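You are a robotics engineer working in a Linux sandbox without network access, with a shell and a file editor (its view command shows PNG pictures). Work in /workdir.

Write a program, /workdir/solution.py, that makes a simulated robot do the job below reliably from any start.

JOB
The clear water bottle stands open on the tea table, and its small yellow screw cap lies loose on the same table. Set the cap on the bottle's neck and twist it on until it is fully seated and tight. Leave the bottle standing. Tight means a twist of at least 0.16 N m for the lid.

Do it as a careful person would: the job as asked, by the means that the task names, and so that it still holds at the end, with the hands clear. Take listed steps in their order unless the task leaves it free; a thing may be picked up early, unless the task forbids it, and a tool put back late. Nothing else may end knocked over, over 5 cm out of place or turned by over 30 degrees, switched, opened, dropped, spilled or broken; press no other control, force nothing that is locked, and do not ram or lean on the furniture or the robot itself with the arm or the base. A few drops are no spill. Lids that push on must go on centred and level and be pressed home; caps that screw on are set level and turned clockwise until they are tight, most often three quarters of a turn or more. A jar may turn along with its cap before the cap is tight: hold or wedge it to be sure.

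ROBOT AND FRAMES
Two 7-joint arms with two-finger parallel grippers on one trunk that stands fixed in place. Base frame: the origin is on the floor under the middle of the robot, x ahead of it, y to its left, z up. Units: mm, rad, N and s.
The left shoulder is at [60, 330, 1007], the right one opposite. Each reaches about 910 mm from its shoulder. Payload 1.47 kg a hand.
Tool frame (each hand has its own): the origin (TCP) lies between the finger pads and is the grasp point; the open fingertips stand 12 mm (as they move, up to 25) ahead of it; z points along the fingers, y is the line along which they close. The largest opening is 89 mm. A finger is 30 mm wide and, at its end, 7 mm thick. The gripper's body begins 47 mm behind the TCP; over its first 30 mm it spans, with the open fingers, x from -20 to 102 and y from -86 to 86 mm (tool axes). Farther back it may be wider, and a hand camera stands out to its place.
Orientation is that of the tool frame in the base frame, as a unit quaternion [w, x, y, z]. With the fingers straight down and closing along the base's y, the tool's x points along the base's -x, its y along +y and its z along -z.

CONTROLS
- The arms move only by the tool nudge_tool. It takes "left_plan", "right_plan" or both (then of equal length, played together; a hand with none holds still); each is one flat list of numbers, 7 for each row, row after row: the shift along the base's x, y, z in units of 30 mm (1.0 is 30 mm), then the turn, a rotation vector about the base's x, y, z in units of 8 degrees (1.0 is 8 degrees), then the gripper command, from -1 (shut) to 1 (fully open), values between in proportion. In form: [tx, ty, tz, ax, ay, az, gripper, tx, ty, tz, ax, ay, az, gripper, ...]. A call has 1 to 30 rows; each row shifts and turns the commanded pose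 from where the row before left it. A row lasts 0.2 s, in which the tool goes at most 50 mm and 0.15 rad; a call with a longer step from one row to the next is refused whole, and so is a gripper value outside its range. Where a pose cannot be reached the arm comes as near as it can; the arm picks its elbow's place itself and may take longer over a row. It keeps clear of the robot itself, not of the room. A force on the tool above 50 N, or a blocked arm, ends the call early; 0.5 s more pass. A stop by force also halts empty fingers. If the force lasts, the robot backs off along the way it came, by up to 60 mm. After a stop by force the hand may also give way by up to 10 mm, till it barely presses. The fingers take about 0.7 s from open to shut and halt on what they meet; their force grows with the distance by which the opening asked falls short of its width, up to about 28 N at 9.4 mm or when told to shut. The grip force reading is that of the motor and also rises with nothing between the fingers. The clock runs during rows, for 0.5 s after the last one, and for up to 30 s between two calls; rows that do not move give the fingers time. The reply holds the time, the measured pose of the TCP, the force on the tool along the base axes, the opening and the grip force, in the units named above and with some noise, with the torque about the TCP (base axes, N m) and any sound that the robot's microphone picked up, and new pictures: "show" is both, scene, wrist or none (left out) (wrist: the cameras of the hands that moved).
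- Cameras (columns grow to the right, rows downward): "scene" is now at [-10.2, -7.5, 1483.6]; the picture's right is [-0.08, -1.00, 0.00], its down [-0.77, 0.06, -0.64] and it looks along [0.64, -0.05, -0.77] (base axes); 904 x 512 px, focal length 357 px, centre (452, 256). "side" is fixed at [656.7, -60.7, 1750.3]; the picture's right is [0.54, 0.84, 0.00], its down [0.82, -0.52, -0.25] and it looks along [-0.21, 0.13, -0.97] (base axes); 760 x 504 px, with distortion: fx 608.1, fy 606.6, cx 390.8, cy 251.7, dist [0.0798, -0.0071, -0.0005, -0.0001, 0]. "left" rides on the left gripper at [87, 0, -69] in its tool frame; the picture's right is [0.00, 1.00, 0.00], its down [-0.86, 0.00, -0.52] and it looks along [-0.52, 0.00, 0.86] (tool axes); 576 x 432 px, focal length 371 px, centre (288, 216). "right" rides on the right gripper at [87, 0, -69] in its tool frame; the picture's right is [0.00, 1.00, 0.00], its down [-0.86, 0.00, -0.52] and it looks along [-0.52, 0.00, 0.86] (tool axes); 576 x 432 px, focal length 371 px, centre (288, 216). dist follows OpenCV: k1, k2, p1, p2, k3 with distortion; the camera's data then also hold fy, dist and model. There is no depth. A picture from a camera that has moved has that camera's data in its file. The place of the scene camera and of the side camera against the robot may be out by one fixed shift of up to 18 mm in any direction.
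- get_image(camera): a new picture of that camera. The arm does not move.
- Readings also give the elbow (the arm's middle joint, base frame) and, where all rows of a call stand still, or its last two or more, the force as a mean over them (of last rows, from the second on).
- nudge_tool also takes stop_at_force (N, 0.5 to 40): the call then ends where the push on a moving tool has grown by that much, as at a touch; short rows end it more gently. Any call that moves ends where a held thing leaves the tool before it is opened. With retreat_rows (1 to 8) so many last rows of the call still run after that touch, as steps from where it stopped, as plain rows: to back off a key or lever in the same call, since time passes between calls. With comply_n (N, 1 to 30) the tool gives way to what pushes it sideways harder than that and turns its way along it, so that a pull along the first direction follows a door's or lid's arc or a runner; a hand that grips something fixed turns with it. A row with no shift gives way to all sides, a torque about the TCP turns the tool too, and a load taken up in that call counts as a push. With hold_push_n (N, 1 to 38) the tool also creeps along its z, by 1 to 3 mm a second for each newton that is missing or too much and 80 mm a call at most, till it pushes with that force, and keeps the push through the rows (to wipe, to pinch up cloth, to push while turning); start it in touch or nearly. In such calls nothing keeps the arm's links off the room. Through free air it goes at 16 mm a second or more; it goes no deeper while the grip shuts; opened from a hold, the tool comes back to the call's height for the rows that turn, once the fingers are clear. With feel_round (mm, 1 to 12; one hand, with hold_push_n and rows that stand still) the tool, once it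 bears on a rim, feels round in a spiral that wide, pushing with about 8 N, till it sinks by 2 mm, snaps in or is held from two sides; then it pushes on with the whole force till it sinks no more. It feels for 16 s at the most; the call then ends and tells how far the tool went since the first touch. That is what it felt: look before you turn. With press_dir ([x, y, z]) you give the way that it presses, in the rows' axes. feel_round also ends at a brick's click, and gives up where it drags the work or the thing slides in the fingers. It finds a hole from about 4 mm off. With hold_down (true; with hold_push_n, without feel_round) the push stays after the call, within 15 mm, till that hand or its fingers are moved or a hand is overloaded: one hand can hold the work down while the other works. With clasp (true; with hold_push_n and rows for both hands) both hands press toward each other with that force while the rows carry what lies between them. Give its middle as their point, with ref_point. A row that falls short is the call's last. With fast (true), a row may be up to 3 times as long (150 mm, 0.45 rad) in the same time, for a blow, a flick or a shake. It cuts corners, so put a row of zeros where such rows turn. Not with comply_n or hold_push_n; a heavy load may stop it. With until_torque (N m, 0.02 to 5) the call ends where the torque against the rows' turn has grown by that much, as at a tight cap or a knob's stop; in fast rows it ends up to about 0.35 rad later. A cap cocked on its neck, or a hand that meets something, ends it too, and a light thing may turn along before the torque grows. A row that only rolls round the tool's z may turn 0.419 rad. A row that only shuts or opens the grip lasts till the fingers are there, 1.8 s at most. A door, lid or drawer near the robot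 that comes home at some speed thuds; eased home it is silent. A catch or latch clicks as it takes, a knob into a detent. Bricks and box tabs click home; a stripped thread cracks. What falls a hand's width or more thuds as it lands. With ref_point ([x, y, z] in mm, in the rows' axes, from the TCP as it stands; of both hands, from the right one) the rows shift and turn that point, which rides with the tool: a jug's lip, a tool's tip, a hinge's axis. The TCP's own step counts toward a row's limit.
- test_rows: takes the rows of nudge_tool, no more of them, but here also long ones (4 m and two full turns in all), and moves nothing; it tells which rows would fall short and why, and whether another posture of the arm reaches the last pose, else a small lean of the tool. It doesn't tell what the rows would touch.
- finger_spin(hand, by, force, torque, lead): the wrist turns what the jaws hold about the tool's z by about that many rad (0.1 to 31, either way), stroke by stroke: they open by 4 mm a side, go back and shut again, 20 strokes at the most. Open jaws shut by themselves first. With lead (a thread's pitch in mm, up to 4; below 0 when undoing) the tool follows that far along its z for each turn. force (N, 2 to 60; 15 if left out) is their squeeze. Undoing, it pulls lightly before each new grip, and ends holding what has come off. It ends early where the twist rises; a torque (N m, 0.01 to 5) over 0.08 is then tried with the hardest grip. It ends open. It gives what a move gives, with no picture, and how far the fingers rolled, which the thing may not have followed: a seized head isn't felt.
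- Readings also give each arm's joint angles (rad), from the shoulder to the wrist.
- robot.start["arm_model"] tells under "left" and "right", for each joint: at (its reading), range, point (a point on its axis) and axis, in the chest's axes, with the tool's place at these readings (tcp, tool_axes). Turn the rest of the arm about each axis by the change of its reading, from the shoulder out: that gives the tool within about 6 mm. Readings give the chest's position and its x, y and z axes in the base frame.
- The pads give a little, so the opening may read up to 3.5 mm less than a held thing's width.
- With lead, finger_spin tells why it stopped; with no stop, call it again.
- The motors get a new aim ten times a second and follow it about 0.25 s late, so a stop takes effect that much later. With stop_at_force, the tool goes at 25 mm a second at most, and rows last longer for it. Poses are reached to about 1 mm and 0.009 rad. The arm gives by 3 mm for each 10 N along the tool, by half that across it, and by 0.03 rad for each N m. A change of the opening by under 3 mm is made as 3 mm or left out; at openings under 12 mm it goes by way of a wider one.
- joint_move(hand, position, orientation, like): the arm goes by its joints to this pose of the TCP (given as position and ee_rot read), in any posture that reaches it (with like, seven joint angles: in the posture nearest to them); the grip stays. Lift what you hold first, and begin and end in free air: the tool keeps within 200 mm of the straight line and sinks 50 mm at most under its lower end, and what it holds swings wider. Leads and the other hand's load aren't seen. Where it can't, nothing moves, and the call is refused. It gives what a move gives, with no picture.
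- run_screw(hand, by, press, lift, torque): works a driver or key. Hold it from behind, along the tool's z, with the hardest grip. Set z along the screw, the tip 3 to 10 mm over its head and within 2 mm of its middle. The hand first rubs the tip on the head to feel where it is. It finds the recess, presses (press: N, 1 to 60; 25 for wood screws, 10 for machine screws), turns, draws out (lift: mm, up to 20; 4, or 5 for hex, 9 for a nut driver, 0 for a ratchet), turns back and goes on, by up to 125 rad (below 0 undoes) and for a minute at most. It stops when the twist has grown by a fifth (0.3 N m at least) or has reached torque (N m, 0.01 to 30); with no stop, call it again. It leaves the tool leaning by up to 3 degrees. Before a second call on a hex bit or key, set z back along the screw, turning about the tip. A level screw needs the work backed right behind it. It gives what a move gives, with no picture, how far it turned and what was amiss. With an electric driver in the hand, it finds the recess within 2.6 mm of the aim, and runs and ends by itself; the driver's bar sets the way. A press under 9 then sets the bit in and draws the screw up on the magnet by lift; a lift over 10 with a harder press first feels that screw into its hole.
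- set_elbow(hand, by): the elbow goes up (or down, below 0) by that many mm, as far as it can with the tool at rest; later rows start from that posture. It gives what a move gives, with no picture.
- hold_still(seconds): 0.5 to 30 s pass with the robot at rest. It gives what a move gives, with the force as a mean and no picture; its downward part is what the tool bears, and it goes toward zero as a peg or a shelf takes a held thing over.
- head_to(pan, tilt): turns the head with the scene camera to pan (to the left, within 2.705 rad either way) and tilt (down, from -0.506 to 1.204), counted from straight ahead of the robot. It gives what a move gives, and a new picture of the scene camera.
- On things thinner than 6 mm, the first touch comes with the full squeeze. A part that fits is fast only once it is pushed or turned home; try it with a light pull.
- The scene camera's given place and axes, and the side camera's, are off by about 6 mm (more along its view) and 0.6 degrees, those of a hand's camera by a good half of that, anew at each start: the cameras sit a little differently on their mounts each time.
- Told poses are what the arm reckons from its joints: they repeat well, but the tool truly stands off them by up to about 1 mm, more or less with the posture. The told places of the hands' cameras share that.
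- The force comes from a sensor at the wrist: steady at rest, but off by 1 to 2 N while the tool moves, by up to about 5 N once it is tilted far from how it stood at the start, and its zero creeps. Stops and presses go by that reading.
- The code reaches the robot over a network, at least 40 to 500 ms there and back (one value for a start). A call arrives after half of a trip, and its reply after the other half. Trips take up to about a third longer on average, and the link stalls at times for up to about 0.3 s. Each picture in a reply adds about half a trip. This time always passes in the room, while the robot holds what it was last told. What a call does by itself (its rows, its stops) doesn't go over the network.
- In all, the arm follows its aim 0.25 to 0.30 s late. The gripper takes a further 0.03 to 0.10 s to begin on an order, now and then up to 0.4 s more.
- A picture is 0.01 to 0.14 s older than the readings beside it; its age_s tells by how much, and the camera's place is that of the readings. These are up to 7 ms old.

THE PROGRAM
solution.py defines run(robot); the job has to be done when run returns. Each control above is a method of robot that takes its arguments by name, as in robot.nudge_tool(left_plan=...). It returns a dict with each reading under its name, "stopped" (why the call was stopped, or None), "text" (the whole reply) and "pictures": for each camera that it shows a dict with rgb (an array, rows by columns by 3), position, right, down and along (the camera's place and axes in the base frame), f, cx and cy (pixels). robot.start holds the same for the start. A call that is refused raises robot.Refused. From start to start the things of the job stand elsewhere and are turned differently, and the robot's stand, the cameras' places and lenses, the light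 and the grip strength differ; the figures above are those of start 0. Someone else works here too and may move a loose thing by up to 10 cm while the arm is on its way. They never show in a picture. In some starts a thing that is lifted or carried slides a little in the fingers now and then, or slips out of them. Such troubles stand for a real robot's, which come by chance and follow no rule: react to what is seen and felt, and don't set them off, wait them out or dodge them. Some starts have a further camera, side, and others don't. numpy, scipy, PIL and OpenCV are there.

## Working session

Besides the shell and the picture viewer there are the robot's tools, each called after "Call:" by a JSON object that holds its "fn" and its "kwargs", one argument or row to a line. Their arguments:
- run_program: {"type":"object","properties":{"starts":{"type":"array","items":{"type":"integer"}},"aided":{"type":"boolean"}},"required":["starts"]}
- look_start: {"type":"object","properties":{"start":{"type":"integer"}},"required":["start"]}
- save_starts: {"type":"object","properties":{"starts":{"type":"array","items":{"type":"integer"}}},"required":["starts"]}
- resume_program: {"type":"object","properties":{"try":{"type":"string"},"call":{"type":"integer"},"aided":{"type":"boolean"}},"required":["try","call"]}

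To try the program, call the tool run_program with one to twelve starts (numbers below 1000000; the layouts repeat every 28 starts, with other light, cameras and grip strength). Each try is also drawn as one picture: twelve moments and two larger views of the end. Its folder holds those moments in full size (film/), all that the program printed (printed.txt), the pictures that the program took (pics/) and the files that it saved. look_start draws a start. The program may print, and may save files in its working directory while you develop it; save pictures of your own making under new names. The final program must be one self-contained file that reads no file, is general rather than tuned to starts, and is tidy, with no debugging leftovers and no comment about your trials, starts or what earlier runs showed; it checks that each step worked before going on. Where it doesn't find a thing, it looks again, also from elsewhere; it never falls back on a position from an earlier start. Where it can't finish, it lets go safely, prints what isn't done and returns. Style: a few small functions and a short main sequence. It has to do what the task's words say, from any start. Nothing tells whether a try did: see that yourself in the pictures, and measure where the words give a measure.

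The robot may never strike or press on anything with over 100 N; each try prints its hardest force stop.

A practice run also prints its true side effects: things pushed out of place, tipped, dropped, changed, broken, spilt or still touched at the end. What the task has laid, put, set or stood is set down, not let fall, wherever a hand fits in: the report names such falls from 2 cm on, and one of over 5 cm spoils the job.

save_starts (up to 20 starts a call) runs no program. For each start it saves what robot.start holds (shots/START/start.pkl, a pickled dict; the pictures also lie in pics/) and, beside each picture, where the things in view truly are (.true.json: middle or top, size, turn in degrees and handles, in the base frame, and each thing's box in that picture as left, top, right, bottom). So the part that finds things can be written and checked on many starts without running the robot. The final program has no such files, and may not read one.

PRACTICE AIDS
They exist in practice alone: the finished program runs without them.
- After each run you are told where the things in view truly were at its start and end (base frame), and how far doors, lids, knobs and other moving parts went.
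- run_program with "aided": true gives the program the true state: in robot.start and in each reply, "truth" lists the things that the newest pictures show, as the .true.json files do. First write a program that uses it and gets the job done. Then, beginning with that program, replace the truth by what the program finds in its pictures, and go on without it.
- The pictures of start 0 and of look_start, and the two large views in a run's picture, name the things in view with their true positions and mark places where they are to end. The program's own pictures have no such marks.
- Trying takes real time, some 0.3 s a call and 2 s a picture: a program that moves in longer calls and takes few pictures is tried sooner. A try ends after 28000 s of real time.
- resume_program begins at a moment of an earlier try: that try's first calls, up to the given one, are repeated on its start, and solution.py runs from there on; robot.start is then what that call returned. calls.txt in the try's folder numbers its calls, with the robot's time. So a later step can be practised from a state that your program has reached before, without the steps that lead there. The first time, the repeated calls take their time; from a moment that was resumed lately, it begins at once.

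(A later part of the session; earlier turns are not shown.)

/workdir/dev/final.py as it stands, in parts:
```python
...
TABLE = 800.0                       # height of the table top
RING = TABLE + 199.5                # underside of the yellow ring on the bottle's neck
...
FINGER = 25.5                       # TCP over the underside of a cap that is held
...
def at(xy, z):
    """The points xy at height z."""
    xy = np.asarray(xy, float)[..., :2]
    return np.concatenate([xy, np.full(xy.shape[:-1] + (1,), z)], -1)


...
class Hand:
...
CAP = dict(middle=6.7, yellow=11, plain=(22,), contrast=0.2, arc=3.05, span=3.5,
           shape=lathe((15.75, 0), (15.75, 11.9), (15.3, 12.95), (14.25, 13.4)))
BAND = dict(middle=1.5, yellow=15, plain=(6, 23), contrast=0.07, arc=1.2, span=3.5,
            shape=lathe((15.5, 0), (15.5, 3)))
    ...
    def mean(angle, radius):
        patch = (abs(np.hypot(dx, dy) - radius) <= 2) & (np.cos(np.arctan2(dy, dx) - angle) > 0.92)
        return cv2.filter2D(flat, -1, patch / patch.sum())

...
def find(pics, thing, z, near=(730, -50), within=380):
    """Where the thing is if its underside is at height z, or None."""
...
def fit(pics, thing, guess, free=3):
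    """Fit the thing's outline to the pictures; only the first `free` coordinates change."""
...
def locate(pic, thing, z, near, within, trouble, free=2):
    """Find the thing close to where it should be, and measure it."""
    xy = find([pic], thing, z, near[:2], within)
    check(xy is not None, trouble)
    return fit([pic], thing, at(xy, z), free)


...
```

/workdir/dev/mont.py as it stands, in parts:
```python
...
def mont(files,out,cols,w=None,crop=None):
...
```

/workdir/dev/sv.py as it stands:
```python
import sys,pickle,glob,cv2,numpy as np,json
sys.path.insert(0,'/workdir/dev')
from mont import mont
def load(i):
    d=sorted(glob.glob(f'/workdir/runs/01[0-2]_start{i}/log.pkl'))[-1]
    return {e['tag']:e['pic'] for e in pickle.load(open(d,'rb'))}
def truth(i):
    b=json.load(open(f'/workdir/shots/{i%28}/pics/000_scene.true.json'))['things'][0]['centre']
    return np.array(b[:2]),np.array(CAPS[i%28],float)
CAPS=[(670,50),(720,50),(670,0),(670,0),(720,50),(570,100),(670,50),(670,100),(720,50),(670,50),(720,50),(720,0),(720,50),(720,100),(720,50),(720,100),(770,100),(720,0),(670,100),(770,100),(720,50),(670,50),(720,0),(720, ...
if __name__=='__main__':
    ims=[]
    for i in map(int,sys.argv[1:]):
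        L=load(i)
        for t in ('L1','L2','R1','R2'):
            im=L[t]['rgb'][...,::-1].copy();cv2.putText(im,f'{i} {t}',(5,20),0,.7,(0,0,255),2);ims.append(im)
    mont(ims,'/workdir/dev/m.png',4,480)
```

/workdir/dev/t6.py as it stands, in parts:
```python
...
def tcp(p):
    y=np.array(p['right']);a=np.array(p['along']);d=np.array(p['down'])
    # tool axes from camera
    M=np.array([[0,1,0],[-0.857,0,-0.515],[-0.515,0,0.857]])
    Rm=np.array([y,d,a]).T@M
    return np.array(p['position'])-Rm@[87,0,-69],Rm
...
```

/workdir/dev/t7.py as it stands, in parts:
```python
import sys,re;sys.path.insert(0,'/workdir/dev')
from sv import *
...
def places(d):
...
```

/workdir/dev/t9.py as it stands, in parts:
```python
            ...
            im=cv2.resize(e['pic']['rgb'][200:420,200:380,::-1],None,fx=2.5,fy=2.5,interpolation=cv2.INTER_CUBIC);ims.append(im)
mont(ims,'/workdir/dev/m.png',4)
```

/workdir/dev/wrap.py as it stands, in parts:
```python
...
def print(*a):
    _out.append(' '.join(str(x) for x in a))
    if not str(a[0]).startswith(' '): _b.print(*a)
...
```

```bash
cd /workdir && f(){ grep -v "^\[.*test" runs/015_start$1/dev.txt | sed -E 's/ q=\[[^]]*\]//; s/; the commanded.*//; s/ Tz=\S+//' | cut -c1-210; }; echo == 47; f 47 | awk '/set_cap/{p=1} p' | head -60; echo == 34; f 34 | grep -B8 -A3 Trouble
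```

```text
== 47
[41] t=67 l go<set_cap<close_bottle p=[733.0, 179.3, 1067.2] F=[0.1, 0.0, -0.1] w=31.6  
[42] pic9 left look<set_cap<close_bottle [('wat', 699, 242, 906, 0, 84), ('lid', 730, 177, 1046, 0, 0)]
   score 1.5 0.24 [701. 243.]
[43] t=69 l go<set_cap<close_bottle p=[700.6, 242.0, 1074.8] F=[-0.1, -0.1, 0.0] w=31.6  
[44] pic10 left look<set_cap<close_bottle [('wat', 699, 242, 906, 0, 84), ('lid', 698, 240, 1053, 0, 0)]
   score 1.5 0.2 [702. 242.]
   score 6.7 0.39 [696. 239.]
   aim [ 703.13  244.2  1026.05] neck [700.97 242.04 999.6 ] held [  0.65  -1.44 -26.44]
[45] t=71 l go<set_cap<close_bottle p=[702.9, 243.1, 1042.7] F=[0.1, 0.0, -0.1] w=31.6  
[46] t=72 l touch_down<set_cap<close_bottle p=[703.1, 243.3, 1041.0] F=[-0.3, 0.1, 0.5] w=31.6 stopped in row 5 (left hand): the force on the tool changed by as much as was asked
   try [-0.03 -0.9  14.95]
[47] t=73 l go<set_cap<close_bottle p=[704.9, 244.2, 1042.3] F=[0.1, -0.2, 0.0] w=31.6  
[48] t=75 l touch_down<set_cap<close_bottle p=[704.9, 244.4, 1041.0] F=[-0.1, 0.0, 0.4] w=31.6 stopped in row 5 (left hand): the force on the tool changed by as much as was asked
   try [ 1.77  0.2  14.95]
[49] t=76 l go<set_cap<close_bottle p=[701.7, 244.5, 1041.7] F=[-0.3, -0.3, -0.4] w=31.6  
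[50] t=78 l touch_down<set_cap<close_bottle p=[702.1, 244.1, 1034.8] F=[0.0, 0.0, 1.2] w=31.6 stopped in row 10 (left hand): the force on the tool changed by as much as was asked
   try [-1.03 -0.1   8.75]
[51] t=80 l grip<set_cap<close_bottle p=[702.0, 244.1, 1034.7] F=[0.1, 0.3, 0.0] w=54.9  
[52] t=81 l go<inspect<screw_cap<close_bottle p=[700.8, 241.8, 1032.1] F=[-0.2, 0.0, 0.1] w=54.9  
[53] pic11 left look<inspect<screw_cap<close_bottle [('wat', 698, 242, 906, 0, 84), ('lid', 698, 242, 1013, 0, 0)]
   score 15 0.42 [699. 242.]
Trouble: the cap is not on the neck.
[54] t=82 l grip<withdraw<let_go p=[700.7, 241.7, 1032.1] F=[0.0, 0.1, 0.1] w=54.9  
[55] t=83 l go<withdraw<let_go p=[699.3, 242.6, 1069.7] F=[-0.4, -0.2, -0.2] w=54.9  left hand out of reach, approached as far as the arm can: row 2 (row 2: the arm is stretched; short by 6.0 mm and 0.0 rad)
[56] t=86 l go<withdraw<let_go p=[399.5, 150.1, 1219.7] F=[0.5, 0.1, 0.0] w=88.5  
[57] t=87 r go<withdraw<let_go p=[469.7, -169.3, 1179.3] F=[0.1, -0.2, 0.3] w=88.8  
[58] t=90 r go<survey p=[634.1, -170.2, 1197.9] F=[0.2, -0.1, 0.4] w=88.8  right hand out of reach, approached as far as the arm can: row 5 (row 5: joint 1 at its end (1 is at the shoulder); short by 7.0 mm and
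[59] pic12 right look<survey [('wat', 698, 242, 906, 0, 84), ('lid', 698, 242, 1013, 0, 0)]
[60] t=93 r go<survey p=[469.4, -170.3, 1180.6] F=[-0.1, 0.0, 0.0] w=88.8  
[61] pic13 right look<survey [('wat', 698, 242, 906, 0, 84), ('lid', 698, 242, 1013, 0, 0)]
[62] t=94 l go<survey p=[549.4, 150.7, 1181.9] F=[-0.3, -0.4, 0.9] w=88.8  
[63] pic14 left look<survey [('wat', 698, 242, 906, 0, 84), ('lid', 698, 242, 1013, 0, 0)]
[64] t=96 l go<survey p=[400.5, 149.3, 1217.1] F=[0.3, 0.1, -0.7] w=88.5  
[65] pic15 left look<survey [('wat', 698, 242, 906, 0, 84), ('lid', 698, 242, 1013, 0, 0)]
[66] t=97 l go<survey p=[400.6, 149.5, 1221.7] F=[0.0, -0.3, 0.0] w=88.8  
   score 15 0.45 [706. 242.]
   score 6.7 0.12 [1026.   36.]
[67] t=103 r go<survey p=[560.7, -58.8, 1180.1] F=[0.3, 0.4, 0.1] w=88.8  
[68] pic16 right look<survey [('wat', 698, 242, 906, 0, 84), ('lid', 698, 242, 1013, 0, 0)]
[69] t=106 r go<survey p=[470.0, -171.2, 1180.4] F=[0.6, -0.4, 0.5] w=88.8  
   score 15 0.47 [704. 242.]
   survey [702.73684211 241.89473684] None
[70] t=112 r go<move_bottle<close_bottle p=[606.6, 154.8, 1102.2] F=[0.4, 0.0, 0.1] w=88.8  
[71] pic17 right look<move_bottle<close_bottle [('wat', 698, 242, 906, 0, 84), ('lid', 698, 242, 1013, 0, 0)]
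   score 15 0.53 [700. 241.]
[72] t=114 r go<move_bottle<close_bottle p=[628.1, 176.3, 998.2] F=[0.5, -0.3, 0.7] w=88.8  
[73] pic18 right look<move_bottle<close_bottle [('wat', 698, 242, 906, 0, 84), ('lid', 698, 242, 1013, 0, 0)]
   score 15 0.5 [703. 242.]
[74] t=116 r go<move_bottle<close_bottle p=[658.2, 203.4, 968.7] F=[0.5, -0.2, 0.3] w=88.8  
[75] pic19 right look<move_bottle<close_bottle [('wat', 698, 242, 906, 0, 84), ('lid', 698, 242, 1013, 0, 0)]
   score 15 0.5 [704. 244.]
[76] t=117 r go<grip_bottle<move_bottle<close_bottle p=[700.3, 239.9, 932.1] F=[0.3, -0.1, 0.0] w=88.8  
[77] t=119 r grip<grip_bottle<move_bottle<close_bottle p=[700.3, 239.9, 932.1] F=[0.4, -0.2, 0.3] w=69.7  
[78] t=120 r grip<grip_bottle<move_bottle<close_bottle p=[699.8, 240.4, 932.5] F=[-0.2, 0.2, 2.1] w=59.9  
[79] t=122 r go<rise<move_bottle<close_bottle p=[700.5, 240.0, 951.5] F=[-0.2, -0.2, -4.2] w=59.9  
[80] t=125 r go<move_bottle<close_bottle p=[619.8, 260.1, 947.8] F=[0.1, -0.4, -4.1] w=59.9  
[81] t=128 r touch_down<move_bottle<close_bottle p=[620.2, 260.3, 920.0] F=[0.1, -0.1, -4.0] w=59.9  
[82] t=129 r grip<withdraw<move_bottle<close_bottle p=[620.0, 260.2, 920.8] F=[0.3, -0.2, 0.5] w=88.8  heard: thud, thud, thud, thud
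[83] t=132 r go<withdraw<move_bottle<close_bottle p=[551.9, 187.4, 1088.9] F=[0.1, -0.3, 0.2] w=88.8  
[84] t=134 r go<withdraw<move_bottle<close_bottle p=[470.1, -169.2, 1179.2] F=[0.7, 0.0, 0.1] w=88.8  
== 34
[48] t=84 l grip<set_cap<close_bottle p=[635.0, 210.6, 1031.9] F=[-0.1, -0.1, 0.1] w=54.7  
[49] t=85 l go<inspect<screw_cap<close_bottle p=[635.3, 214.2, 1032.0] F=[-0.1, -0.1, 0.1] w=54.7  
[50] pic11 left look<inspect<screw_cap<close_bottle [('wat', 629, 209, 906, 0, 115), ('lid', 629, 209, 1013, 0, 0)]
   score 15 0.56 [633. 210.]
   inspect [631.88 214.08 999.5 ] 2.7
[51] t=91 l go<inspect<screw_cap<close_bottle p=[632.4, 213.7, 1032.2] F=[-0.4, 0.1, -0.3] w=54.7  
[52] pic12 left look<inspect<screw_cap<close_bottle [('wat', 629, 209, 906, 0, 115), ('lid', 629, 209, 1013, 0, 0)]
   score 15 0.43 [628. 210.]
Trouble: the cap is not on the neck.
[53] t=93 l grip<withdraw<let_go p=[632.7, 213.8, 1032.2] F=[-0.1, -0.1, 0.1] w=54.7  
[54] t=95 l go<withdraw<let_go p=[632.6, 214.8, 1142.2] F=[0.0, 0.0, 0.1] w=54.7  
[55] t=101 l go<withdraw<let_go p=[399.9, 150.2, 1218.5] F=[0.5, -0.1, 0.2] w=88.9  
```

```bash
cd /workdir && f(){ grep -v "^\[.*test" runs/015_start$1/dev.txt | sed -E 's/ q=\[[^]]*\]//; s/; the commanded.*//; s/ Tz=\S+//' | cut -c1-210; }; echo == 45; f 45 | grep -B5 -A1 -E "Trouble: the left|survey \[6" | head -50;  echo == 55; f 55 | grep -B5 -A1 -E "Trouble|survey \[6" | grep -v "go<survey\|go<with\|look<surv" | head -70
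```

```text
== 45
[36] t=57 l go<pick_cap<close_bottle p=[718.6, -2.9, 832.9] F=[0.4, -0.1, -0.4] w=49.9  
[37] t=59 l touch_down<pick_cap<close_bottle p=[718.5, -3.6, 825.6] F=[0.1, -0.1, 0.3] w=49.9 stopped in row 8 (left hand): the force on the tool changed by as much as was asked
[38] t=61 l go<rise<pick_cap<close_bottle p=[719.6, -3.5, 827.4] F=[0.2, -0.4, -0.4] w=49.9  
[39] t=62 l grip<pick_cap<close_bottle p=[718.6, -3.4, 827.6] F=[1.0, -0.1, 0.9] w=31.5  
[40] t=64 l go<pick_cap<close_bottle p=[720.5, -2.8, 880.2] F=[0.1, -0.1, -0.4] w=0.0 stopped in row 3 (left hand): the held thing left the tool
Trouble: the left hand was stopped: stopped in row 3 (left hand): the held thing left the tool
[41] t=65 l grip<withdraw<let_go p=[720.4, -2.7, 879.9] F=[0.1, -0.1, -0.3] w=55.2  
--
[52] pic12 left look<survey [('wat', 686, 148, 906, 0, 114)]
[53] t=80 l go<survey p=[399.6, 150.7, 1220.0] F=[0.1, 0.1, -0.3] w=88.8  
   score 15 0.25 [528.  60.]
   score 6.7 0.34 [686.   8.]
   score 1.5 0.22 [686. 142.]
   survey [685. 143.] [686.90909091   6.72727273]
[54] t=91 r go<move_bottle<close_bottle p=[580.7, 63.4, 1103.4] F=[0.3, -1.0, -0.2] w=88.8  
--
   try [-1.78  1.63 12.58]
[131] t=192 l go<set_cap<close_bottle p=[680.7, 145.2, 1044.5] F=[0.1, -0.2, -0.4] w=31.5  
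[132] t=194 l touch_down<set_cap<close_bottle p=[681.5, 145.5, 1040.1] F=[0.0, -0.2, 0.0] w=31.5 stopped in row 7 (left hand): the force on the tool changed by as much as was asked
   try [ 2.02 -1.57 12.28]
[133] t=196 l go<close_bottle p=[686.9, 87.2, 1039.3] F=[-0.3, -2.0, 2.0] w=31.5 stopped in row 5 (left hand): the force on the tool passed its limit at 67 N (the readings are from after the stop)
Trouble: the left hand was stopped: stopped in row 5 (left hand): the force on the tool passed its limit at 67 N (the readings are from after the stop)
[134] t=197 l grip<withdraw<let_go p=[687.9, 90.5, 1037.7] F=[0.1, -0.4, -0.6] w=54.7  heard: thud | stops so far: 1, the hardest at 67 N
--
[145] pic25 left look<survey [('wat', 681, 148, 906, 0, 114)]
[146] t=210 l go<survey p=[400.4, 150.0, 1219.9] F=[0.0, -0.1, -0.2] w=88.8  stops so far: 1, the hardest at 67 N
   score 15 0.28 [528.  90.]
   score 6.7 0.4 [692.  64.]
   score 1.5 0.22 [680. 144.]
   survey [680. 144.] [690.36363636  63.63636364]
Trouble: there is no free place for the bottle.
--
[156] pic29 left look<survey [('wat', 681, 148, 906, 0, 114)]
[157] t=230 l go<survey p=[399.8, 149.6, 1219.3] F=[0.0, -0.3, -0.3] w=88.8  stops so far: 1, the hardest at 67 N
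   score 15 0.27 [528.  90.]
   score 6.7 0.41 [690.  64.]
   score 1.5 0.22 [680. 144.]
   survey [679. 144.] [690.4  64. ]
Trouble: there is no free place for the bottle.
--
[167] pic33 left look<survey [('wat', 681, 148, 906, 0, 114)]
[168] t=247 l go<survey p=[400.2, 149.8, 1220.7] F=[-0.1, 0.2, -0.3] w=88.8  stops so far: 1, the hardest at 67 N
   score 15 0.28 [530.  90.]
   score 6.7 0.4 [690.  64.]
   score 1.5 0.22 [682. 142.]
   survey [682.66666667 142.66666667] [690.66666667  64.5       ]
Trouble: there is no free place for the bottle.
--
[178] pic37 left look<survey [('wat', 681, 148, 906, 0, 114)]
[179] t=268 l go<survey p=[400.3, 150.1, 1220.2] F=[0.1, -0.2, -0.3] w=88.8  stops so far: 1, the hardest at 67 N
== 55
[38] t=74 l touch_down<pick_cap<close_bottle p=[717.5, 0.1, 825.4] F=[-0.2, 0.2, 0.8] w=49.9 stopped in row 4 (left hand): the force on the tool changed by as much as was asked
[39] t=75 l go<rise<pick_cap<close_bottle p=[717.9, 0.8, 828.7] F=[-0.3, 0.0, -0.2] w=49.9  
[40] t=77 l grip<pick_cap<close_bottle p=[717.8, 0.8, 828.4] F=[-0.3, 0.2, -0.3] w=31.7  
[41] t=78 l go<pick_cap<close_bottle p=[719.5, 0.4, 880.4] F=[0.2, -0.4, -0.1] w=31.7  
[42] t=80 l go<set_cap<close_bottle p=[703.0, 58.8, 1011.1] F=[0.1, 0.0, -1.4] w=0.0 stopped in row 5 (left hand): the held thing left the tool
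Trouble: the left hand was stopped: stopped in row 5 (left hand): the held thing left the tool
[43] t=82 l grip<withdraw<let_go p=[703.1, 58.8, 1011.3] F=[0.1, 0.1, 0.0] w=55.2  
--
   score 15 0.29 [526.  80.]
   score 6.7 0.47 [686.  44.]
   score 1.5 0.21 [678. 152.]
   survey [679. 151.] [686.  43.]
[56] t=108 r go<move_bottle<close_bottle p=[577.4, 71.5, 1101.2] F=[2.4, 0.3, 0.2] w=88.8  
--
   try [-1.78  1.67 14.06]
[132] t=221 l go<set_cap<close_bottle p=[660.8, 176.4, 1042.4] F=[0.0, -0.1, -0.1] w=31.2  
[133] t=223 l touch_down<set_cap<close_bottle p=[660.8, 176.8, 1039.9] F=[0.6, -0.1, 0.0] w=31.2 stopped in row 6 (left hand): the force on the tool changed by as much as was asked
   try [ 1.02 -1.83 13.96]
[134] t=225 l go<close_bottle p=[673.1, 123.2, 1039.0] F=[0.2, -0.6, 2.4] w=31.7 stopped in row 5 (left hand): the force on the tool passed its limit at 56 N (the readings are from after the stop)
Trouble: the left hand was stopped: stopped in row 5 (left hand): the force on the tool passed its limit at 56 N (the readings are from after the stop)
[135] t=227 l grip<withdraw<let_go p=[673.2, 123.8, 1039.7] F=[-0.2, -0.1, -0.4] w=54.5  heard: thud | stops so far: 1, the hardest at 56 N
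--
   score 15 0.27 [530.  -4.]
   score 6.7 0.45 [ 694. -106.]
   score 1.5 0.23 [658. 180.]
   survey [657.33333333 179.33333333] [ 693. -105.]
[155] t=256 l grip<pick_cap<close_bottle p=[400.7, 150.1, 1219.9] F=[0.2, -0.4, 0.1] w=49.9  stops so far: 1, the hardest at 56 N
--
[161] t=266 l go<pick_cap<close_bottle p=[683.5, -106.9, 831.1] F=[0.2, -0.6, -0.2] w=49.9  stops so far: 1, the hardest at 56 N
[162] t=268 l touch_down<pick_cap<close_bottle p=[683.7, -106.6, 827.0] F=[-0.3, 0.5, 0.0] w=49.9 stopped in row 6 (left hand): the force on the tool changed by as much as was asked
[163] t=269 l go<rise<pick_cap<close_bottle p=[683.5, -106.6, 830.1] F=[-0.3, -0.3, -0.1] w=49.9  stops so far: 1, the hardest at 56 N
[164] t=271 l grip<pick_cap<close_bottle p=[683.5, -106.4, 829.8] F=[-0.3, -0.7, -0.4] w=31.7  stops so far: 1, the hardest at 56 N
[165] t=272 l go<pick_cap<close_bottle p=[687.7, -106.8, 880.1] F=[-0.2, 0.1, -0.4] w=0.0 stopped in row 3 (left hand): the held thing left the tool
Trouble: the left hand was stopped: stopped in row 3 (left hand): the held thing left the tool
[166] t=274 l grip<withdraw<let_go p=[687.8, -106.7, 880.2] F=[-0.4, 0.0, -0.7] w=54.5  stops so far: 1, the hardest at 56 N
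--
   score 15 0.28 [532.  -2.]
   score 6.7 0.46 [ 700. -102.]
   score 1.5 0.22 [660. 178.]
   survey [659. 178.] [ 700.         -101.33333333]
[187] t=305 l grip<pick_cap<close_bottle p=[401.0, 148.6, 1221.1] F=[-0.1, -0.1, -0.2] w=49.7  stops so far: 1, the hardest at 56 N
--
[190] pic32 left look<pick_cap<close_bottle [('wat', 660, 179, 906, 0, 116), ('lid', 698, -103, 806, 0, -83)]
   score 6.7 0.39 [ 703. -104.]
[191] t=312 l go<pick_cap<close_bottle p=[694.2, -103.3, 847.2] F=[-0.5, -0.4, -1.0] w=49.7  stops so far: 1, the hardest at 56 N
[192] pic33 left look<pick_cap<close_bottle [('wat', 660, 179, 906, 0, 116), ('lid', 698, -103, 806, 0, -83)]
   score 6.7 0.19 [ 688. -105.]
Trouble: the cap has moved.
[193] t=314 l grip<withdraw<let_go p=[694.2, -103.3, 847.0] F=[-0.2, -0.2, -0.9] w=54.5  stops so far: 1, the hardest at 56 N
--
   score 15 0.28 [534.  -2.]
   score 6.7 0.46 [ 700. -100.]
   score 1.5 0.21 [658. 180.]
   survey [657.33333333 179.33333333] [ 699.75 -100.25]
[213] t=342 l grip<pick_cap<close_bottle p=[400.0, 150.5, 1219.2] F=[-0.3, 0.0, -0.5] w=49.7  stops so far: 1, the hardest at 56 N
--
[272] t=428 l go<set_cap<close_bottle p=[677.6, 181.9, 1043.5] F=[-0.9, 0.5, 6.3] w=31.2  stops so far: 1, the hardest at 56 N
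[273] t=429 l touch_down<set_cap<close_bottle p=[676.9, 181.7, 1043.1] F=[-0.1, 0.4, -0.2] w=31.2 stopped in row 4 (left hand): the force on the tool changed by as much as was asked
   try [ 1.76 -0.31 21.24]
[274] t=432 l go<close_bottle p=[697.6, -104.3, 845.5] F=[-0.2, 0.6, -0.5] w=31.2  stops so far: 1, the hardest at 56 N
[275] t=435 l touch_down<close_bottle p=[697.7, -104.5, 831.0] F=[0.1, -0.6, 0.3] w=31.2 stopped in row 11 (left hand): the force on the tool changed by as much as was asked
Trouble: the cap does not go over the neck.
[276] t=437 l grip<withdraw<let_go p=[697.7, -104.5, 831.1] F=[-0.2, -0.3, -0.3] w=55.2  stops so far: 1, the hardest at 56 N
--
   score 15 0.27 [536.  -4.]
   score 6.7 0.46 [ 702. -100.]
   score 1.5 0.23 [658. 180.]
   survey [657.33333333 179.33333333] [ 702.44444444 -100.66666667]
[297] t=465 l grip<pick_cap<close_bottle p=[399.9, 149.8, 1219.2] F=[0.0, -0.4, -0.2] w=49.9  stops so far: 1, the hardest at 56 N
--
```

```bash
cd /workdir && cat > dev/t12.py <<'E'
import sys,re;sys.path.insert(0,'/workdir/dev')
from t7 import *
# run_start:idx,idx ... crop round yellow
ims=[]
for a in sys.argv[1:]:
    d,idx=a.split(':');L=pickle.load(open(f'/workdir/runs/{d}/log.pkl','rb'))
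    for i in (map(int,idx.split(',')) if idx[0].isdigit() else [i for i,e in enumerate(L) if idx in e['tag']]):
        im=L[i]['pic']['rgb'][...,::-1].copy();cv2.putText(im,f"{d} {i} {L[i]['tag'][5:16]}",(5,20),0,.6,(0,0,255),2);ims.append(im)
mont(ims,'/workdir/dev/m.png',4,480)
E
grep "pic.*pick_cap\|pic.*set_cap" runs/015_start45/dev.txt runs/015_start55/dev.txt | cut -c6-170; python3 dev/t12.py 015_start45:pick_cap 015_start55:pick_cap
```

```text
015_start45/dev.txt:[33] pic7 left look<pick_cap<close_bottle [('wat', 686, 148, 906, 0, 114), ('lid', 720, 0, 806, 0, 0)]
015_start45/dev.txt:[35] pic8 left look<pick_cap<close_bottle [('wat', 686, 148, 906, 0, 114), ('lid', 720, 0, 806, 0, 0)]
015_start45/dev.txt:[75] pic16 left look<pick_cap<close_bottle [('wat', 681, 148, 906, 0, 114), ('lid', 686, 11, 806, 180, 128)]
015_start45/dev.txt:[77] pic17 left look<pick_cap<close_bottle [('wat', 681, 148, 906, 0, 114), ('lid', 686, 11, 806, 180, 128)]
015_start45/dev.txt:[84] pic18 left look<set_cap<close_bottle [('wat', 681, 148, 906, 0, 114), ('lid', 681, 76, 1047, 180, 127)]
015_start45/dev.txt:[86] pic19 left look<set_cap<close_bottle [('wat', 681, 148, 906, 0, 114), ('lid', 681, 144, 1054, 180, 127)]
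015_start45/dev.txt:[102] pic20 left look<set_cap<close_bottle [('wat', 681, 148, 906, 0, 114), ('lid', 679, 144, 1053, 180, 127)]
015_start45/dev.txt:[118] pic21 left look<set_cap<close_bottle [('wat', 681, 148, 906, 0, 114), ('lid', 679, 144, 1053, 180, 127)]
015_start55/dev.txt:[34] pic7 left look<pick_cap<close_bottle [('wat', 681, 150, 906, 0, 112), ('lid', 720, 0, 806, 0, 0)]
015_start55/dev.txt:[36] pic8 left look<pick_cap<close_bottle [('wat', 681, 150, 906, 0, 112), ('lid', 720, 0, 806, 0, 0)]
015_start55/dev.txt:[76] pic16 left look<pick_cap<close_bottle [('wat', 660, 179, 906, 0, 116), ('lid', 684, 41, 806, 180, 125)]
015_start55/dev.txt:[78] pic17 left look<pick_cap<close_bottle [('wat', 660, 179, 906, 0, 116), ('lid', 684, 41, 806, 180, 125)]
015_start55/dev.txt:[85] pic18 left look<set_cap<close_bottle [('wat', 660, 179, 906, 0, 116), ('lid', 669, 106, 1045, 179, 124)]
015_start55/dev.txt:[87] pic19 left look<set_cap<close_bottle [('wat', 660, 179, 906, 0, 116), ('lid', 656, 177, 1055, 179, 124)]
015_start55/dev.txt:[103] pic20 left look<set_cap<close_bottle [('wat', 660, 179, 906, 0, 116), ('lid', 658, 179, 1054, 180, 124)]
015_start55/dev.txt:[119] pic21 left look<set_cap<close_bottle [('wat', 660, 179, 906, 0, 116), ('lid', 658, 179, 1054, 179, 124)]
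015_start55/dev.txt:[158] pic26 left look<pick_cap<close_bottle [('wat', 660, 179, 906, 0, 116), ('lid', 691, -107, 806, 0, -93)]
015_start55/dev.txt:[160] pic27 left look<pick_cap<close_bottle [('wat', 660, 179, 906, 0, 116), ('lid', 691, -107, 806, 0, -93)]
015_start55/dev.txt:[190] pic32 left look<pick_cap<close_bottle [('wat', 660, 179, 906, 0, 116), ('lid', 698, -103, 806, 0, -83)]
015_start55/dev.txt:[192] pic33 left look<pick_cap<close_bottle [('wat', 660, 179, 906, 0, 116), ('lid', 698, -103, 806, 0, -83)]
015_start55/dev.txt:[216] pic38 left look<pick_cap<close_bottle [('wat', 660, 179, 906, 0, 116), ('lid', 698, -103, 806, 0, -83)]
015_start55/dev.txt:[218] pic39 left look<pick_cap<close_bottle [('wat', 660, 179, 906, 0, 116), ('lid', 698, -103, 806, 0, -83)]
015_start55/dev.txt:[225] pic40 left look<set_cap<close_bottle [('wat', 660, 179, 906, 0, 116), ('lid', 671, 111, 1043, 1, -83)]
015_start55/dev.txt:[227] pic41 left look<set_cap<close_bottle [('wat', 660, 179, 906, 0, 116), ('lid', 662, 177, 1051, 1, -84)]
015_start55/dev.txt:[243] pic42 left look<set_cap<close_bottle [('wat', 660, 179, 906, 0, 116), ('lid', 663, 180, 1050, 1, -87)]
015_start55/dev.txt:[259] pic43 left look<set_cap<close_bottle [('wat', 660, 179, 906, 0, 116), ('lid', 664, 181, 1051, 1, -87)]
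015_start55/dev.txt:[300] pic48 left look<pick_cap<close_bottle [('wat', 660, 179, 906, 0, 116), ('lid', 701, -103, 806, 0, -88)]
015_start55/dev.txt:[302] pic49 left look<pick_cap<close_bottle [('wat', 660, 179, 906, 0, 116), ('lid', 701, -103, 806, 0, -88)]
```

View /workdir/dev/m.png

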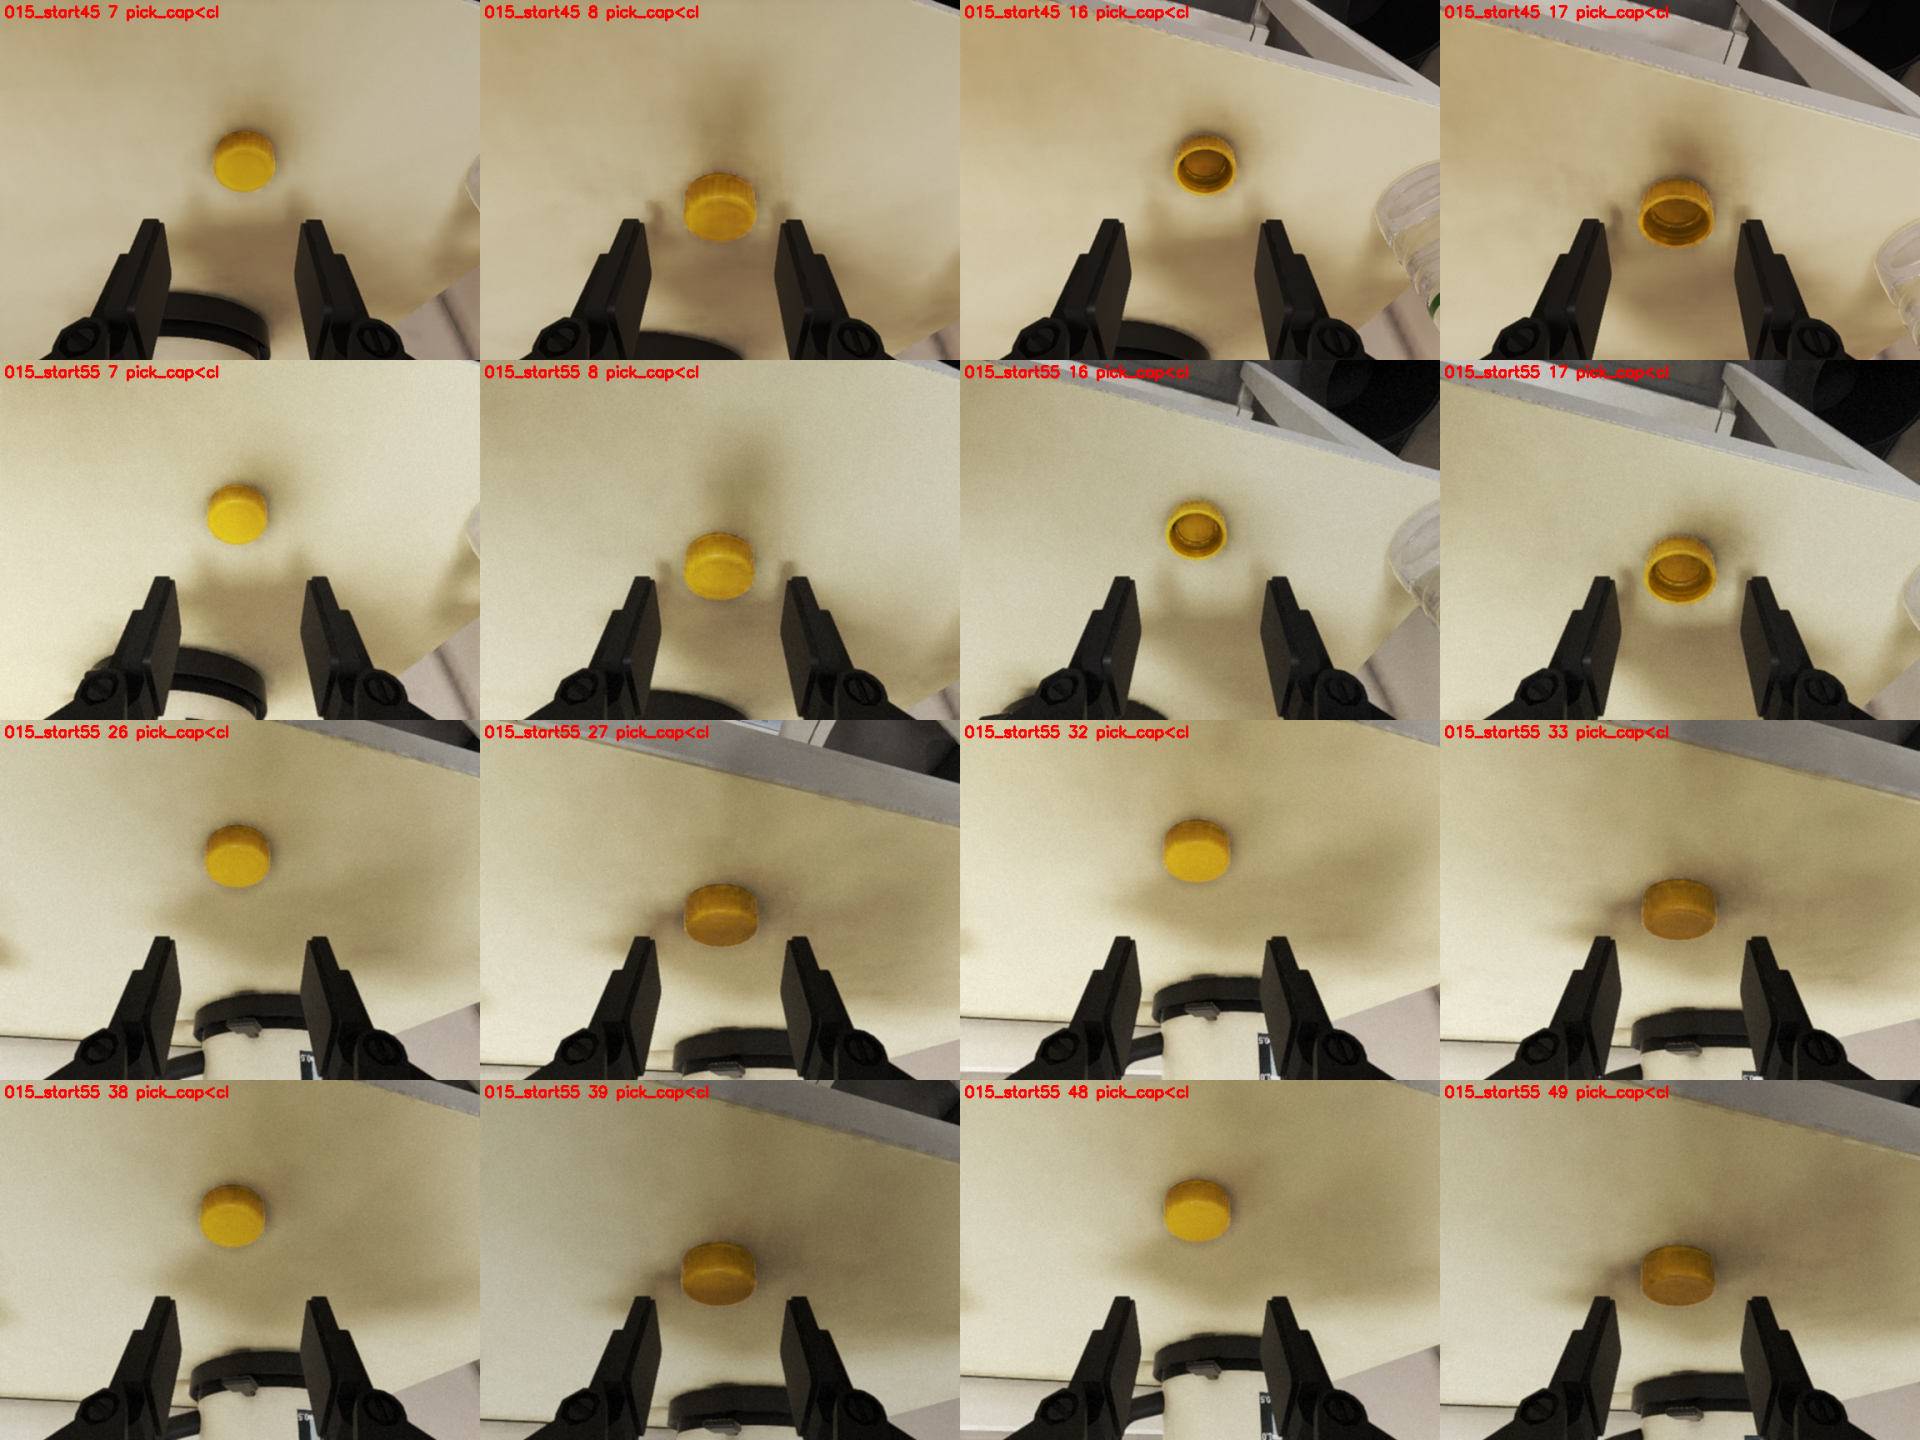

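```bash
cd /workdir && grep -h " aim" runs/015_start55/dev.txt | tail -3; for s in 31 32 34 35 36 37 40 42 47 51; do echo $s $(grep -h " try" runs/015_start$s/dev.txt | sed 's/   try//' | tr -d '\n') $(grep -h "inspect \[" runs/015_start$s/dev.txt | awk '{print $NF}' | tr '\n' ' ') $(grep -ho "rolled: [0-9.]*" runs/015_start$s/dev.txt); done; grep -h "score 15" runs/015_start{31,32,34,35,36,37,40,42,47,51}/dev.txt | awk '{print $3}' | sort -n | tr '\n' ' '; python3 dev/t12.py 015_start55:40,41,42,43 015_start47:12,13,14,15
```

```text
   aim [ 653.85  176.24 1030.97] neck [660.54 179.39 995.75] held [  9.51   3.86 -35.22]
   aim [ 653.47  176.63 1031.27] neck [660.46 179.3  995.87] held [  9.79   3.39 -35.4 ]
   aim [ 675.14  182.01 1021.86] neck [660.42 179.23 995.95] held [-11.91  -2.06 -25.91]
31 [0.01 0.72 5.08] 3.1 2.8000000000000003 3.0 0.0 0.0 rolled: 4.503
32 [0.54 0.45 6.97] 3.3000000000000003 3.1 3.0 0.0 0.0 rolled: 4.311
34 [-0.13 0.22 13.54] [ 1.37 -0.08 13.64] [-1.43 -0.08 7.14] 2.7 2.7 3.0 2.8000000000000003 0.0 0.0 rolled: 4.433
35 [-0.11 -0.11 13.32] [ 1.89 0.09 14.12] [-1.31 -0.51 7.42] 3.3000000000000003 3.2 3.0 0.0 0.0 rolled: 4.59
36 [ 0.23 -0.62 12.27] [1.63 0.48 6.07] 2.8000000000000003 2.6 2.6 0.0 0.0 rolled: 4.328
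37 [-0.02 0.45 6.17] 3.1 3.0 3.0 0.0 0.0 rolled: 4.294
40 [-0.03 0.85 5.88] 3.3000000000000003 3.2 3.1 0.0 0.0 rolled: 4.328
42 [-0.04 0.22 13.05] [1.06 0.12 7.05] 3.5 3.5 3.6 0.0 0.0 rolled: 4.346
47 [-0.03 -0.9 14.95] [ 1.77 0.2 14.95] [-1.03 -0.1 8.75]
51 [-0.04 -0.41 13.61] [1.06 0.19 7.31] 3.3000000000000003 3.1 3.1 0.0 0.0 rolled: 4.503
0.04 0.19 0.19 0.19 0.2 0.2 0.2 0.21 0.21 0.21 0.22 0.22 0.22 0.28 0.29 0.29 0.3 0.32 0.32 0.32 0.32 0.32 0.35 0.42 0.43 0.45 0.47 0.47 0.49 0.49 0.5 0.5 0.5 0.5 0.51 0.51 0.51 0.51 0.52 0.52 0.52 0.52 0.53 0.53 0.53 0.53 0.53 0.53 0.53 0.54 0.54 0.54 0.55 0.55 0.55 0.55 0.55 0.55 0.55 0.55 0.55 0.55 0.56 0.56 0.56 0.56 0.56 0.56 0.56 0.56 0.56 0.57 0.57 0.57 0.57 0.57 0.57 0.57 0.57 0.57 0.58 0.58 0.58 0.58 0.58 0.58 0.58 0.58 0.58 0.58 0.58 0.58 0.58 0.59 0.59 0.59 0.59 0.59 0.59 0.59 0.59 0.59 0.59 0.6 0.6 0.6 0.6 0.6 0.6 0.6 0.6 0.61 0.61 0.61 0.61 0.61 0.62 0.62 0.62 0.62 0.63 0.63 0.63 
```

View /workdir/dev/m.png

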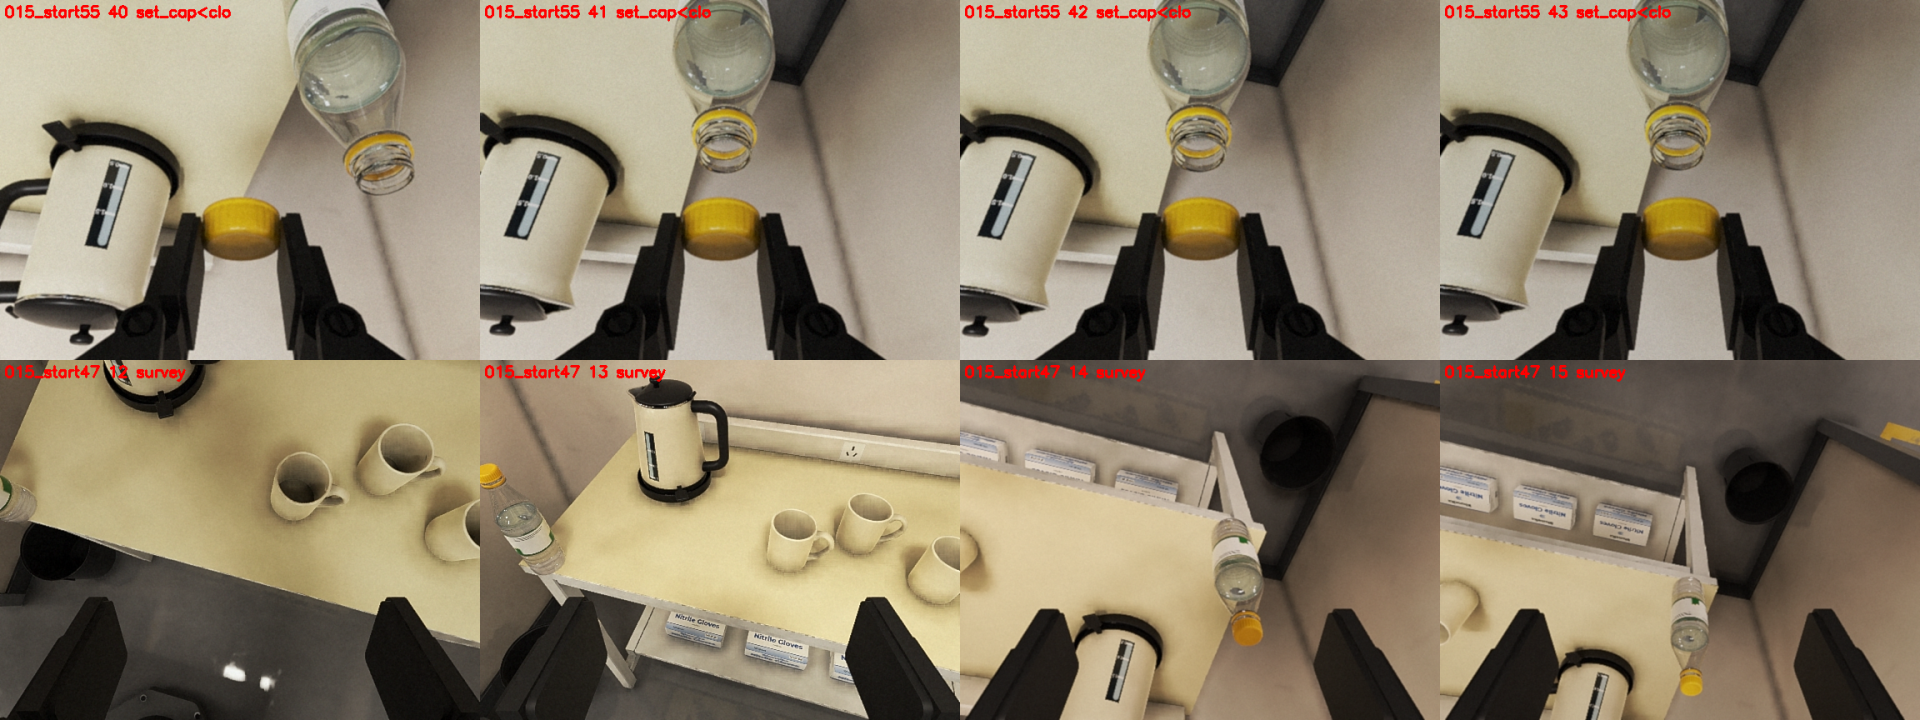

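```bash
cd /workdir && cat > dev/t13.py <<'E'
import sys,re,os;sys.path.insert(0,'/workdir/dev')
from t7 import *
from t6 import tcp
import final
final.print=lambda *a:None
def data(pat='01[345]'):
  D=[]
  for d in sorted(glob.glob(f'/workdir/runs/{pat}_start*')):
    L=pickle.load(open(d+'/log.pkl','rb'));P=places(d);a=None
    for j,b in enumerate(L):
        if 'set_cap' not in b['tag']:continue
        if 'set_cap' not in L[j-1]['tag']:a=b;continue
        T={t[0]:np.array(t[1:5],float) for t in b['truth']}
        if len(T)<2 or T['lid'][3]>20: continue
        D.append((d[-11:],a['pic'],b['pic'],*P[j],T))
  return D
if __name__=='__main__':
  E=[]
  for d,a,b,pos,gz,T in data():
        neck=fit([a,b],BAND,locate(b,BAND,RING,T['wat'],15,''))
        g=find([b],CAP,pos[2]-FINGER,pos[:2],15)
        held=locate(b,CAP,pos[2]-FINGER,pos,15,'',free=3)
        g2=fit([b],CAP,at(held[:2]+(b['position']-held)[:2]*(pos[2]-FINGER-held[2])/(b['position']-held)[2],pos[2]-FINGER),2)
        t=(T['lid']-T['wat'])[:2];u=np.array([[np.cos(.25),np.sin(.25)],[-np.sin(.25),np.cos(.25)]])
        r=np.r_[np.degrees(np.arccos(-tcp(b)[1][2,2])),u@((held-neck)[:2]-t),held[2]-neck[2]-(T['lid'][2]-6.7-RING),u@(g-g2[:2]),gz]
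        E.append(r);print(d,' '.join(f'{v:6.1f}' for v in r))
E
python3 dev/t13.py | sort -k2 -n | awk 'NR%2==0 || $3>4.2 || $3<1.8'
```

```text
015_start34    0.9    0.9   -0.1    0.6   -0.5   -0.4  825.5
014_start33    1.0    3.4    1.2    0.0   -4.0   -0.8  826.2
014_start53    1.0    1.7   -0.7   -0.2   -1.2   -0.7  825.7
015_start31    1.0    3.9   -0.4   -1.3    0.8    0.9  825.3
014_start53    1.1    2.1   -0.3   -1.2   -0.7   -0.2  825.7
014_start30    1.2    2.7    0.6   -0.5    0.0    0.9  825.4
014_start33    1.2    2.9    1.1   -0.0   -4.2   -0.7  826.2
014_start30    1.3    3.4    1.0   -0.8    0.8    1.0  825.4
015_start51    7.4    4.1    0.4   -0.6   -4.9   -0.3  827.4
014_start40    7.5    2.7   -0.4   -0.6   -2.0   -0.1  828.0
015_start42    7.5    3.6    1.4    0.3   -4.1   -0.2  827.1
014_start42    7.6    3.5    0.2   -0.2   -5.0    0.0  826.7
014_start42    7.6    4.3    0.6   -1.4   -4.9    0.0  826.7
014_start38    7.7    2.5    0.1   -0.1   -2.4   -0.4  827.9
014_start38    7.7    3.5    0.6    0.2   -2.6   -0.8  827.9
015_start36    7.7    5.0    1.0   -1.3   -2.7   -0.4  826.8
015_start40    7.7    3.7   -0.1   -1.0   -2.1   -0.6  827.7
014_start42    7.9    3.3    0.5    0.2   -4.8   -0.5  826.7
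014_start55   11.0    2.6   -0.6   -0.4   -2.9   -1.6  828.2
014_start45   11.1    4.4    0.1   -1.5   -5.6   -0.1  828.7
014_start45   11.3    4.5    0.0   -1.9   -5.7   -0.1  828.7
015_start47   11.4    1.4    0.2    2.0   -5.7    0.2  827.9
014_start55   11.5    3.2   -0.1   -0.8   -4.1   -1.5  828.2
014_start47   15.0    3.0   -0.2   -2.1   -6.8    0.1  828.5
014_start47   15.2    1.6   -0.2   -0.8   -7.0    0.3  828.5
014_start47   15.4    4.3    0.5   -1.6   -7.1    0.3  828.5
015_start55   22.3    6.2    0.9   -1.0   -7.5    0.2  830.1
015_start55   22.4  -16.7    1.1    7.4    2.1   -0.9  830.1
015_start55   22.5    5.4    0.9   -1.0   -8.2    0.1  830.1
```

```bash
cd /workdir && cat > dev/t14.py <<'E'
import sys,re,os;sys.path.insert(0,'/workdir/dev')
from t13 import *
D=data();u=np.array([[np.cos(.25),np.sin(.25)],[-np.sin(.25),np.cos(.25)]])
def mk(off,blur=0.6):
    def y(pic):
        r, g, b = cv2.split(cv2.GaussianBlur(pic["rgb"].astype(np.float32), (0, 0), blur))
        return (np.minimum(r, 1.25 * g) - b) / (r + off) * (g < 1.1 * r)
    return y
for off in (25,10,60):
  final.yellowness=mk(off)
  for name in('once','twice','kin','near'):
    E=[]
    for d,a,b,pos,gz,T in D:
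        neck=fit([a,b],BAND,locate(b,BAND,RING,T['wat'],15,''))
        g=at(find([b],CAP,pos[2]-FINGER,pos[:2],15),pos[2]-FINGER);z=pos[2]-(gz-TABLE)+neck[2]-RING
        if name=='once':held=fit([b],CAP,g)
        else:
            h0=fit([b],dict(CAP,span=6),g,2);held=fit([b],CAP,h0)
            if name=='kin':held=fit([b],CAP,at(held,z),2)
            if name=='near':held=fit([b],dict(CAP,arc=1.2),at(held,z),2)
        t=(T['lid']-T['wat'])[:2]
        E.append(np.r_[np.degrees(np.arccos(-tcp(b)[1][2,2])),u@((held-neck)[:2]-t),held[2]-neck[2]-(T['lid'][2]-6.7-RING)])
    E=np.array(E);m=E[:,0]<17
    print(off,name,'mean',E[m,1:].mean(0).round(2),'std',E[m,1:].std(0).round(2),'range',E[m,1].min().round(1),E[m,1].max().round(1),'slope',np.polyfit(E[m,0],E[m,1],1)[0].round(3),'lean22',E[~m,1].round(1))
E
python3 dev/t14.py
```

```text
25 once mean [ 3.07  0.13 -0.5 ] std [0.88 0.54 0.87] range 0.9 5.0 slope 0.04 lean22 [  5.4   6.2 -16.7]
25 twice mean [ 2.61  0.14 -0.01] std [2.67 0.56 2.99] range -13.2 4.4 slope 0.02 lean22 [ -9.4 -17.2 -16.1]
25 kin mean [ 2.41  0.16 -0.2 ] std [2.13 0.6  0.57] range -9.6 5.3 slope 0.032 lean22 [-10.  -16.2 -15.9]
25 near mean [ 2.44  0.14 -0.2 ] std [2.25 0.53 0.57] range -10.6 5.2 slope 0.023 lean22 [ -8.3 -15.8 -16.2]
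10 once mean [ 2.75  0.25 -0.08] std [2.56 0.59 2.87] range -12.3 5.3 slope 0.042 lean22 [  5.6   6.3 -10.5]
10 twice mean [ 2.8   0.26 -0.14] std [2.3  0.63 2.55] range -10.5 5.3 slope 0.044 lean22 [-14.4   6.3   5.3]
10 kin mean [ 2.48  0.26 -0.2 ] std [2.1  0.61 0.57] range -9.3 5.4 slope 0.025 lean22 [-15.1   3.6   3.4]
10 near mean [ 2.51  0.31 -0.2 ] std [2.19 0.72 0.57] range -10.0 5.3 slope 0.017 lean22 [-12.9   3.8   3.7]
60 once mean [ 2.82 -0.03 -0.3 ] std [0.88 0.54 0.9 ] range 0.5 4.8 slope 0.024 lean22 [  5.4   5.9 -11.5]
60 twice mean [ 2.83 -0.03 -0.3 ] std [0.89 0.54 0.91] range 0.5 4.8 slope 0.027 lean22 [-14.5 -18.9   5.1]
60 kin mean [ 2.72 -0.02 -0.2 ] std [0.89 0.53 0.57] range 0.7 5.1 slope 0.06 lean22 [-16.1 -17.6   3.4]
60 near mean [ 2.75  0.01 -0.2 ] std [0.85 0.54 0.57] range 0.9 5.0 slope 0.053 lean22 [-15.7 -16.1   3.6]
```

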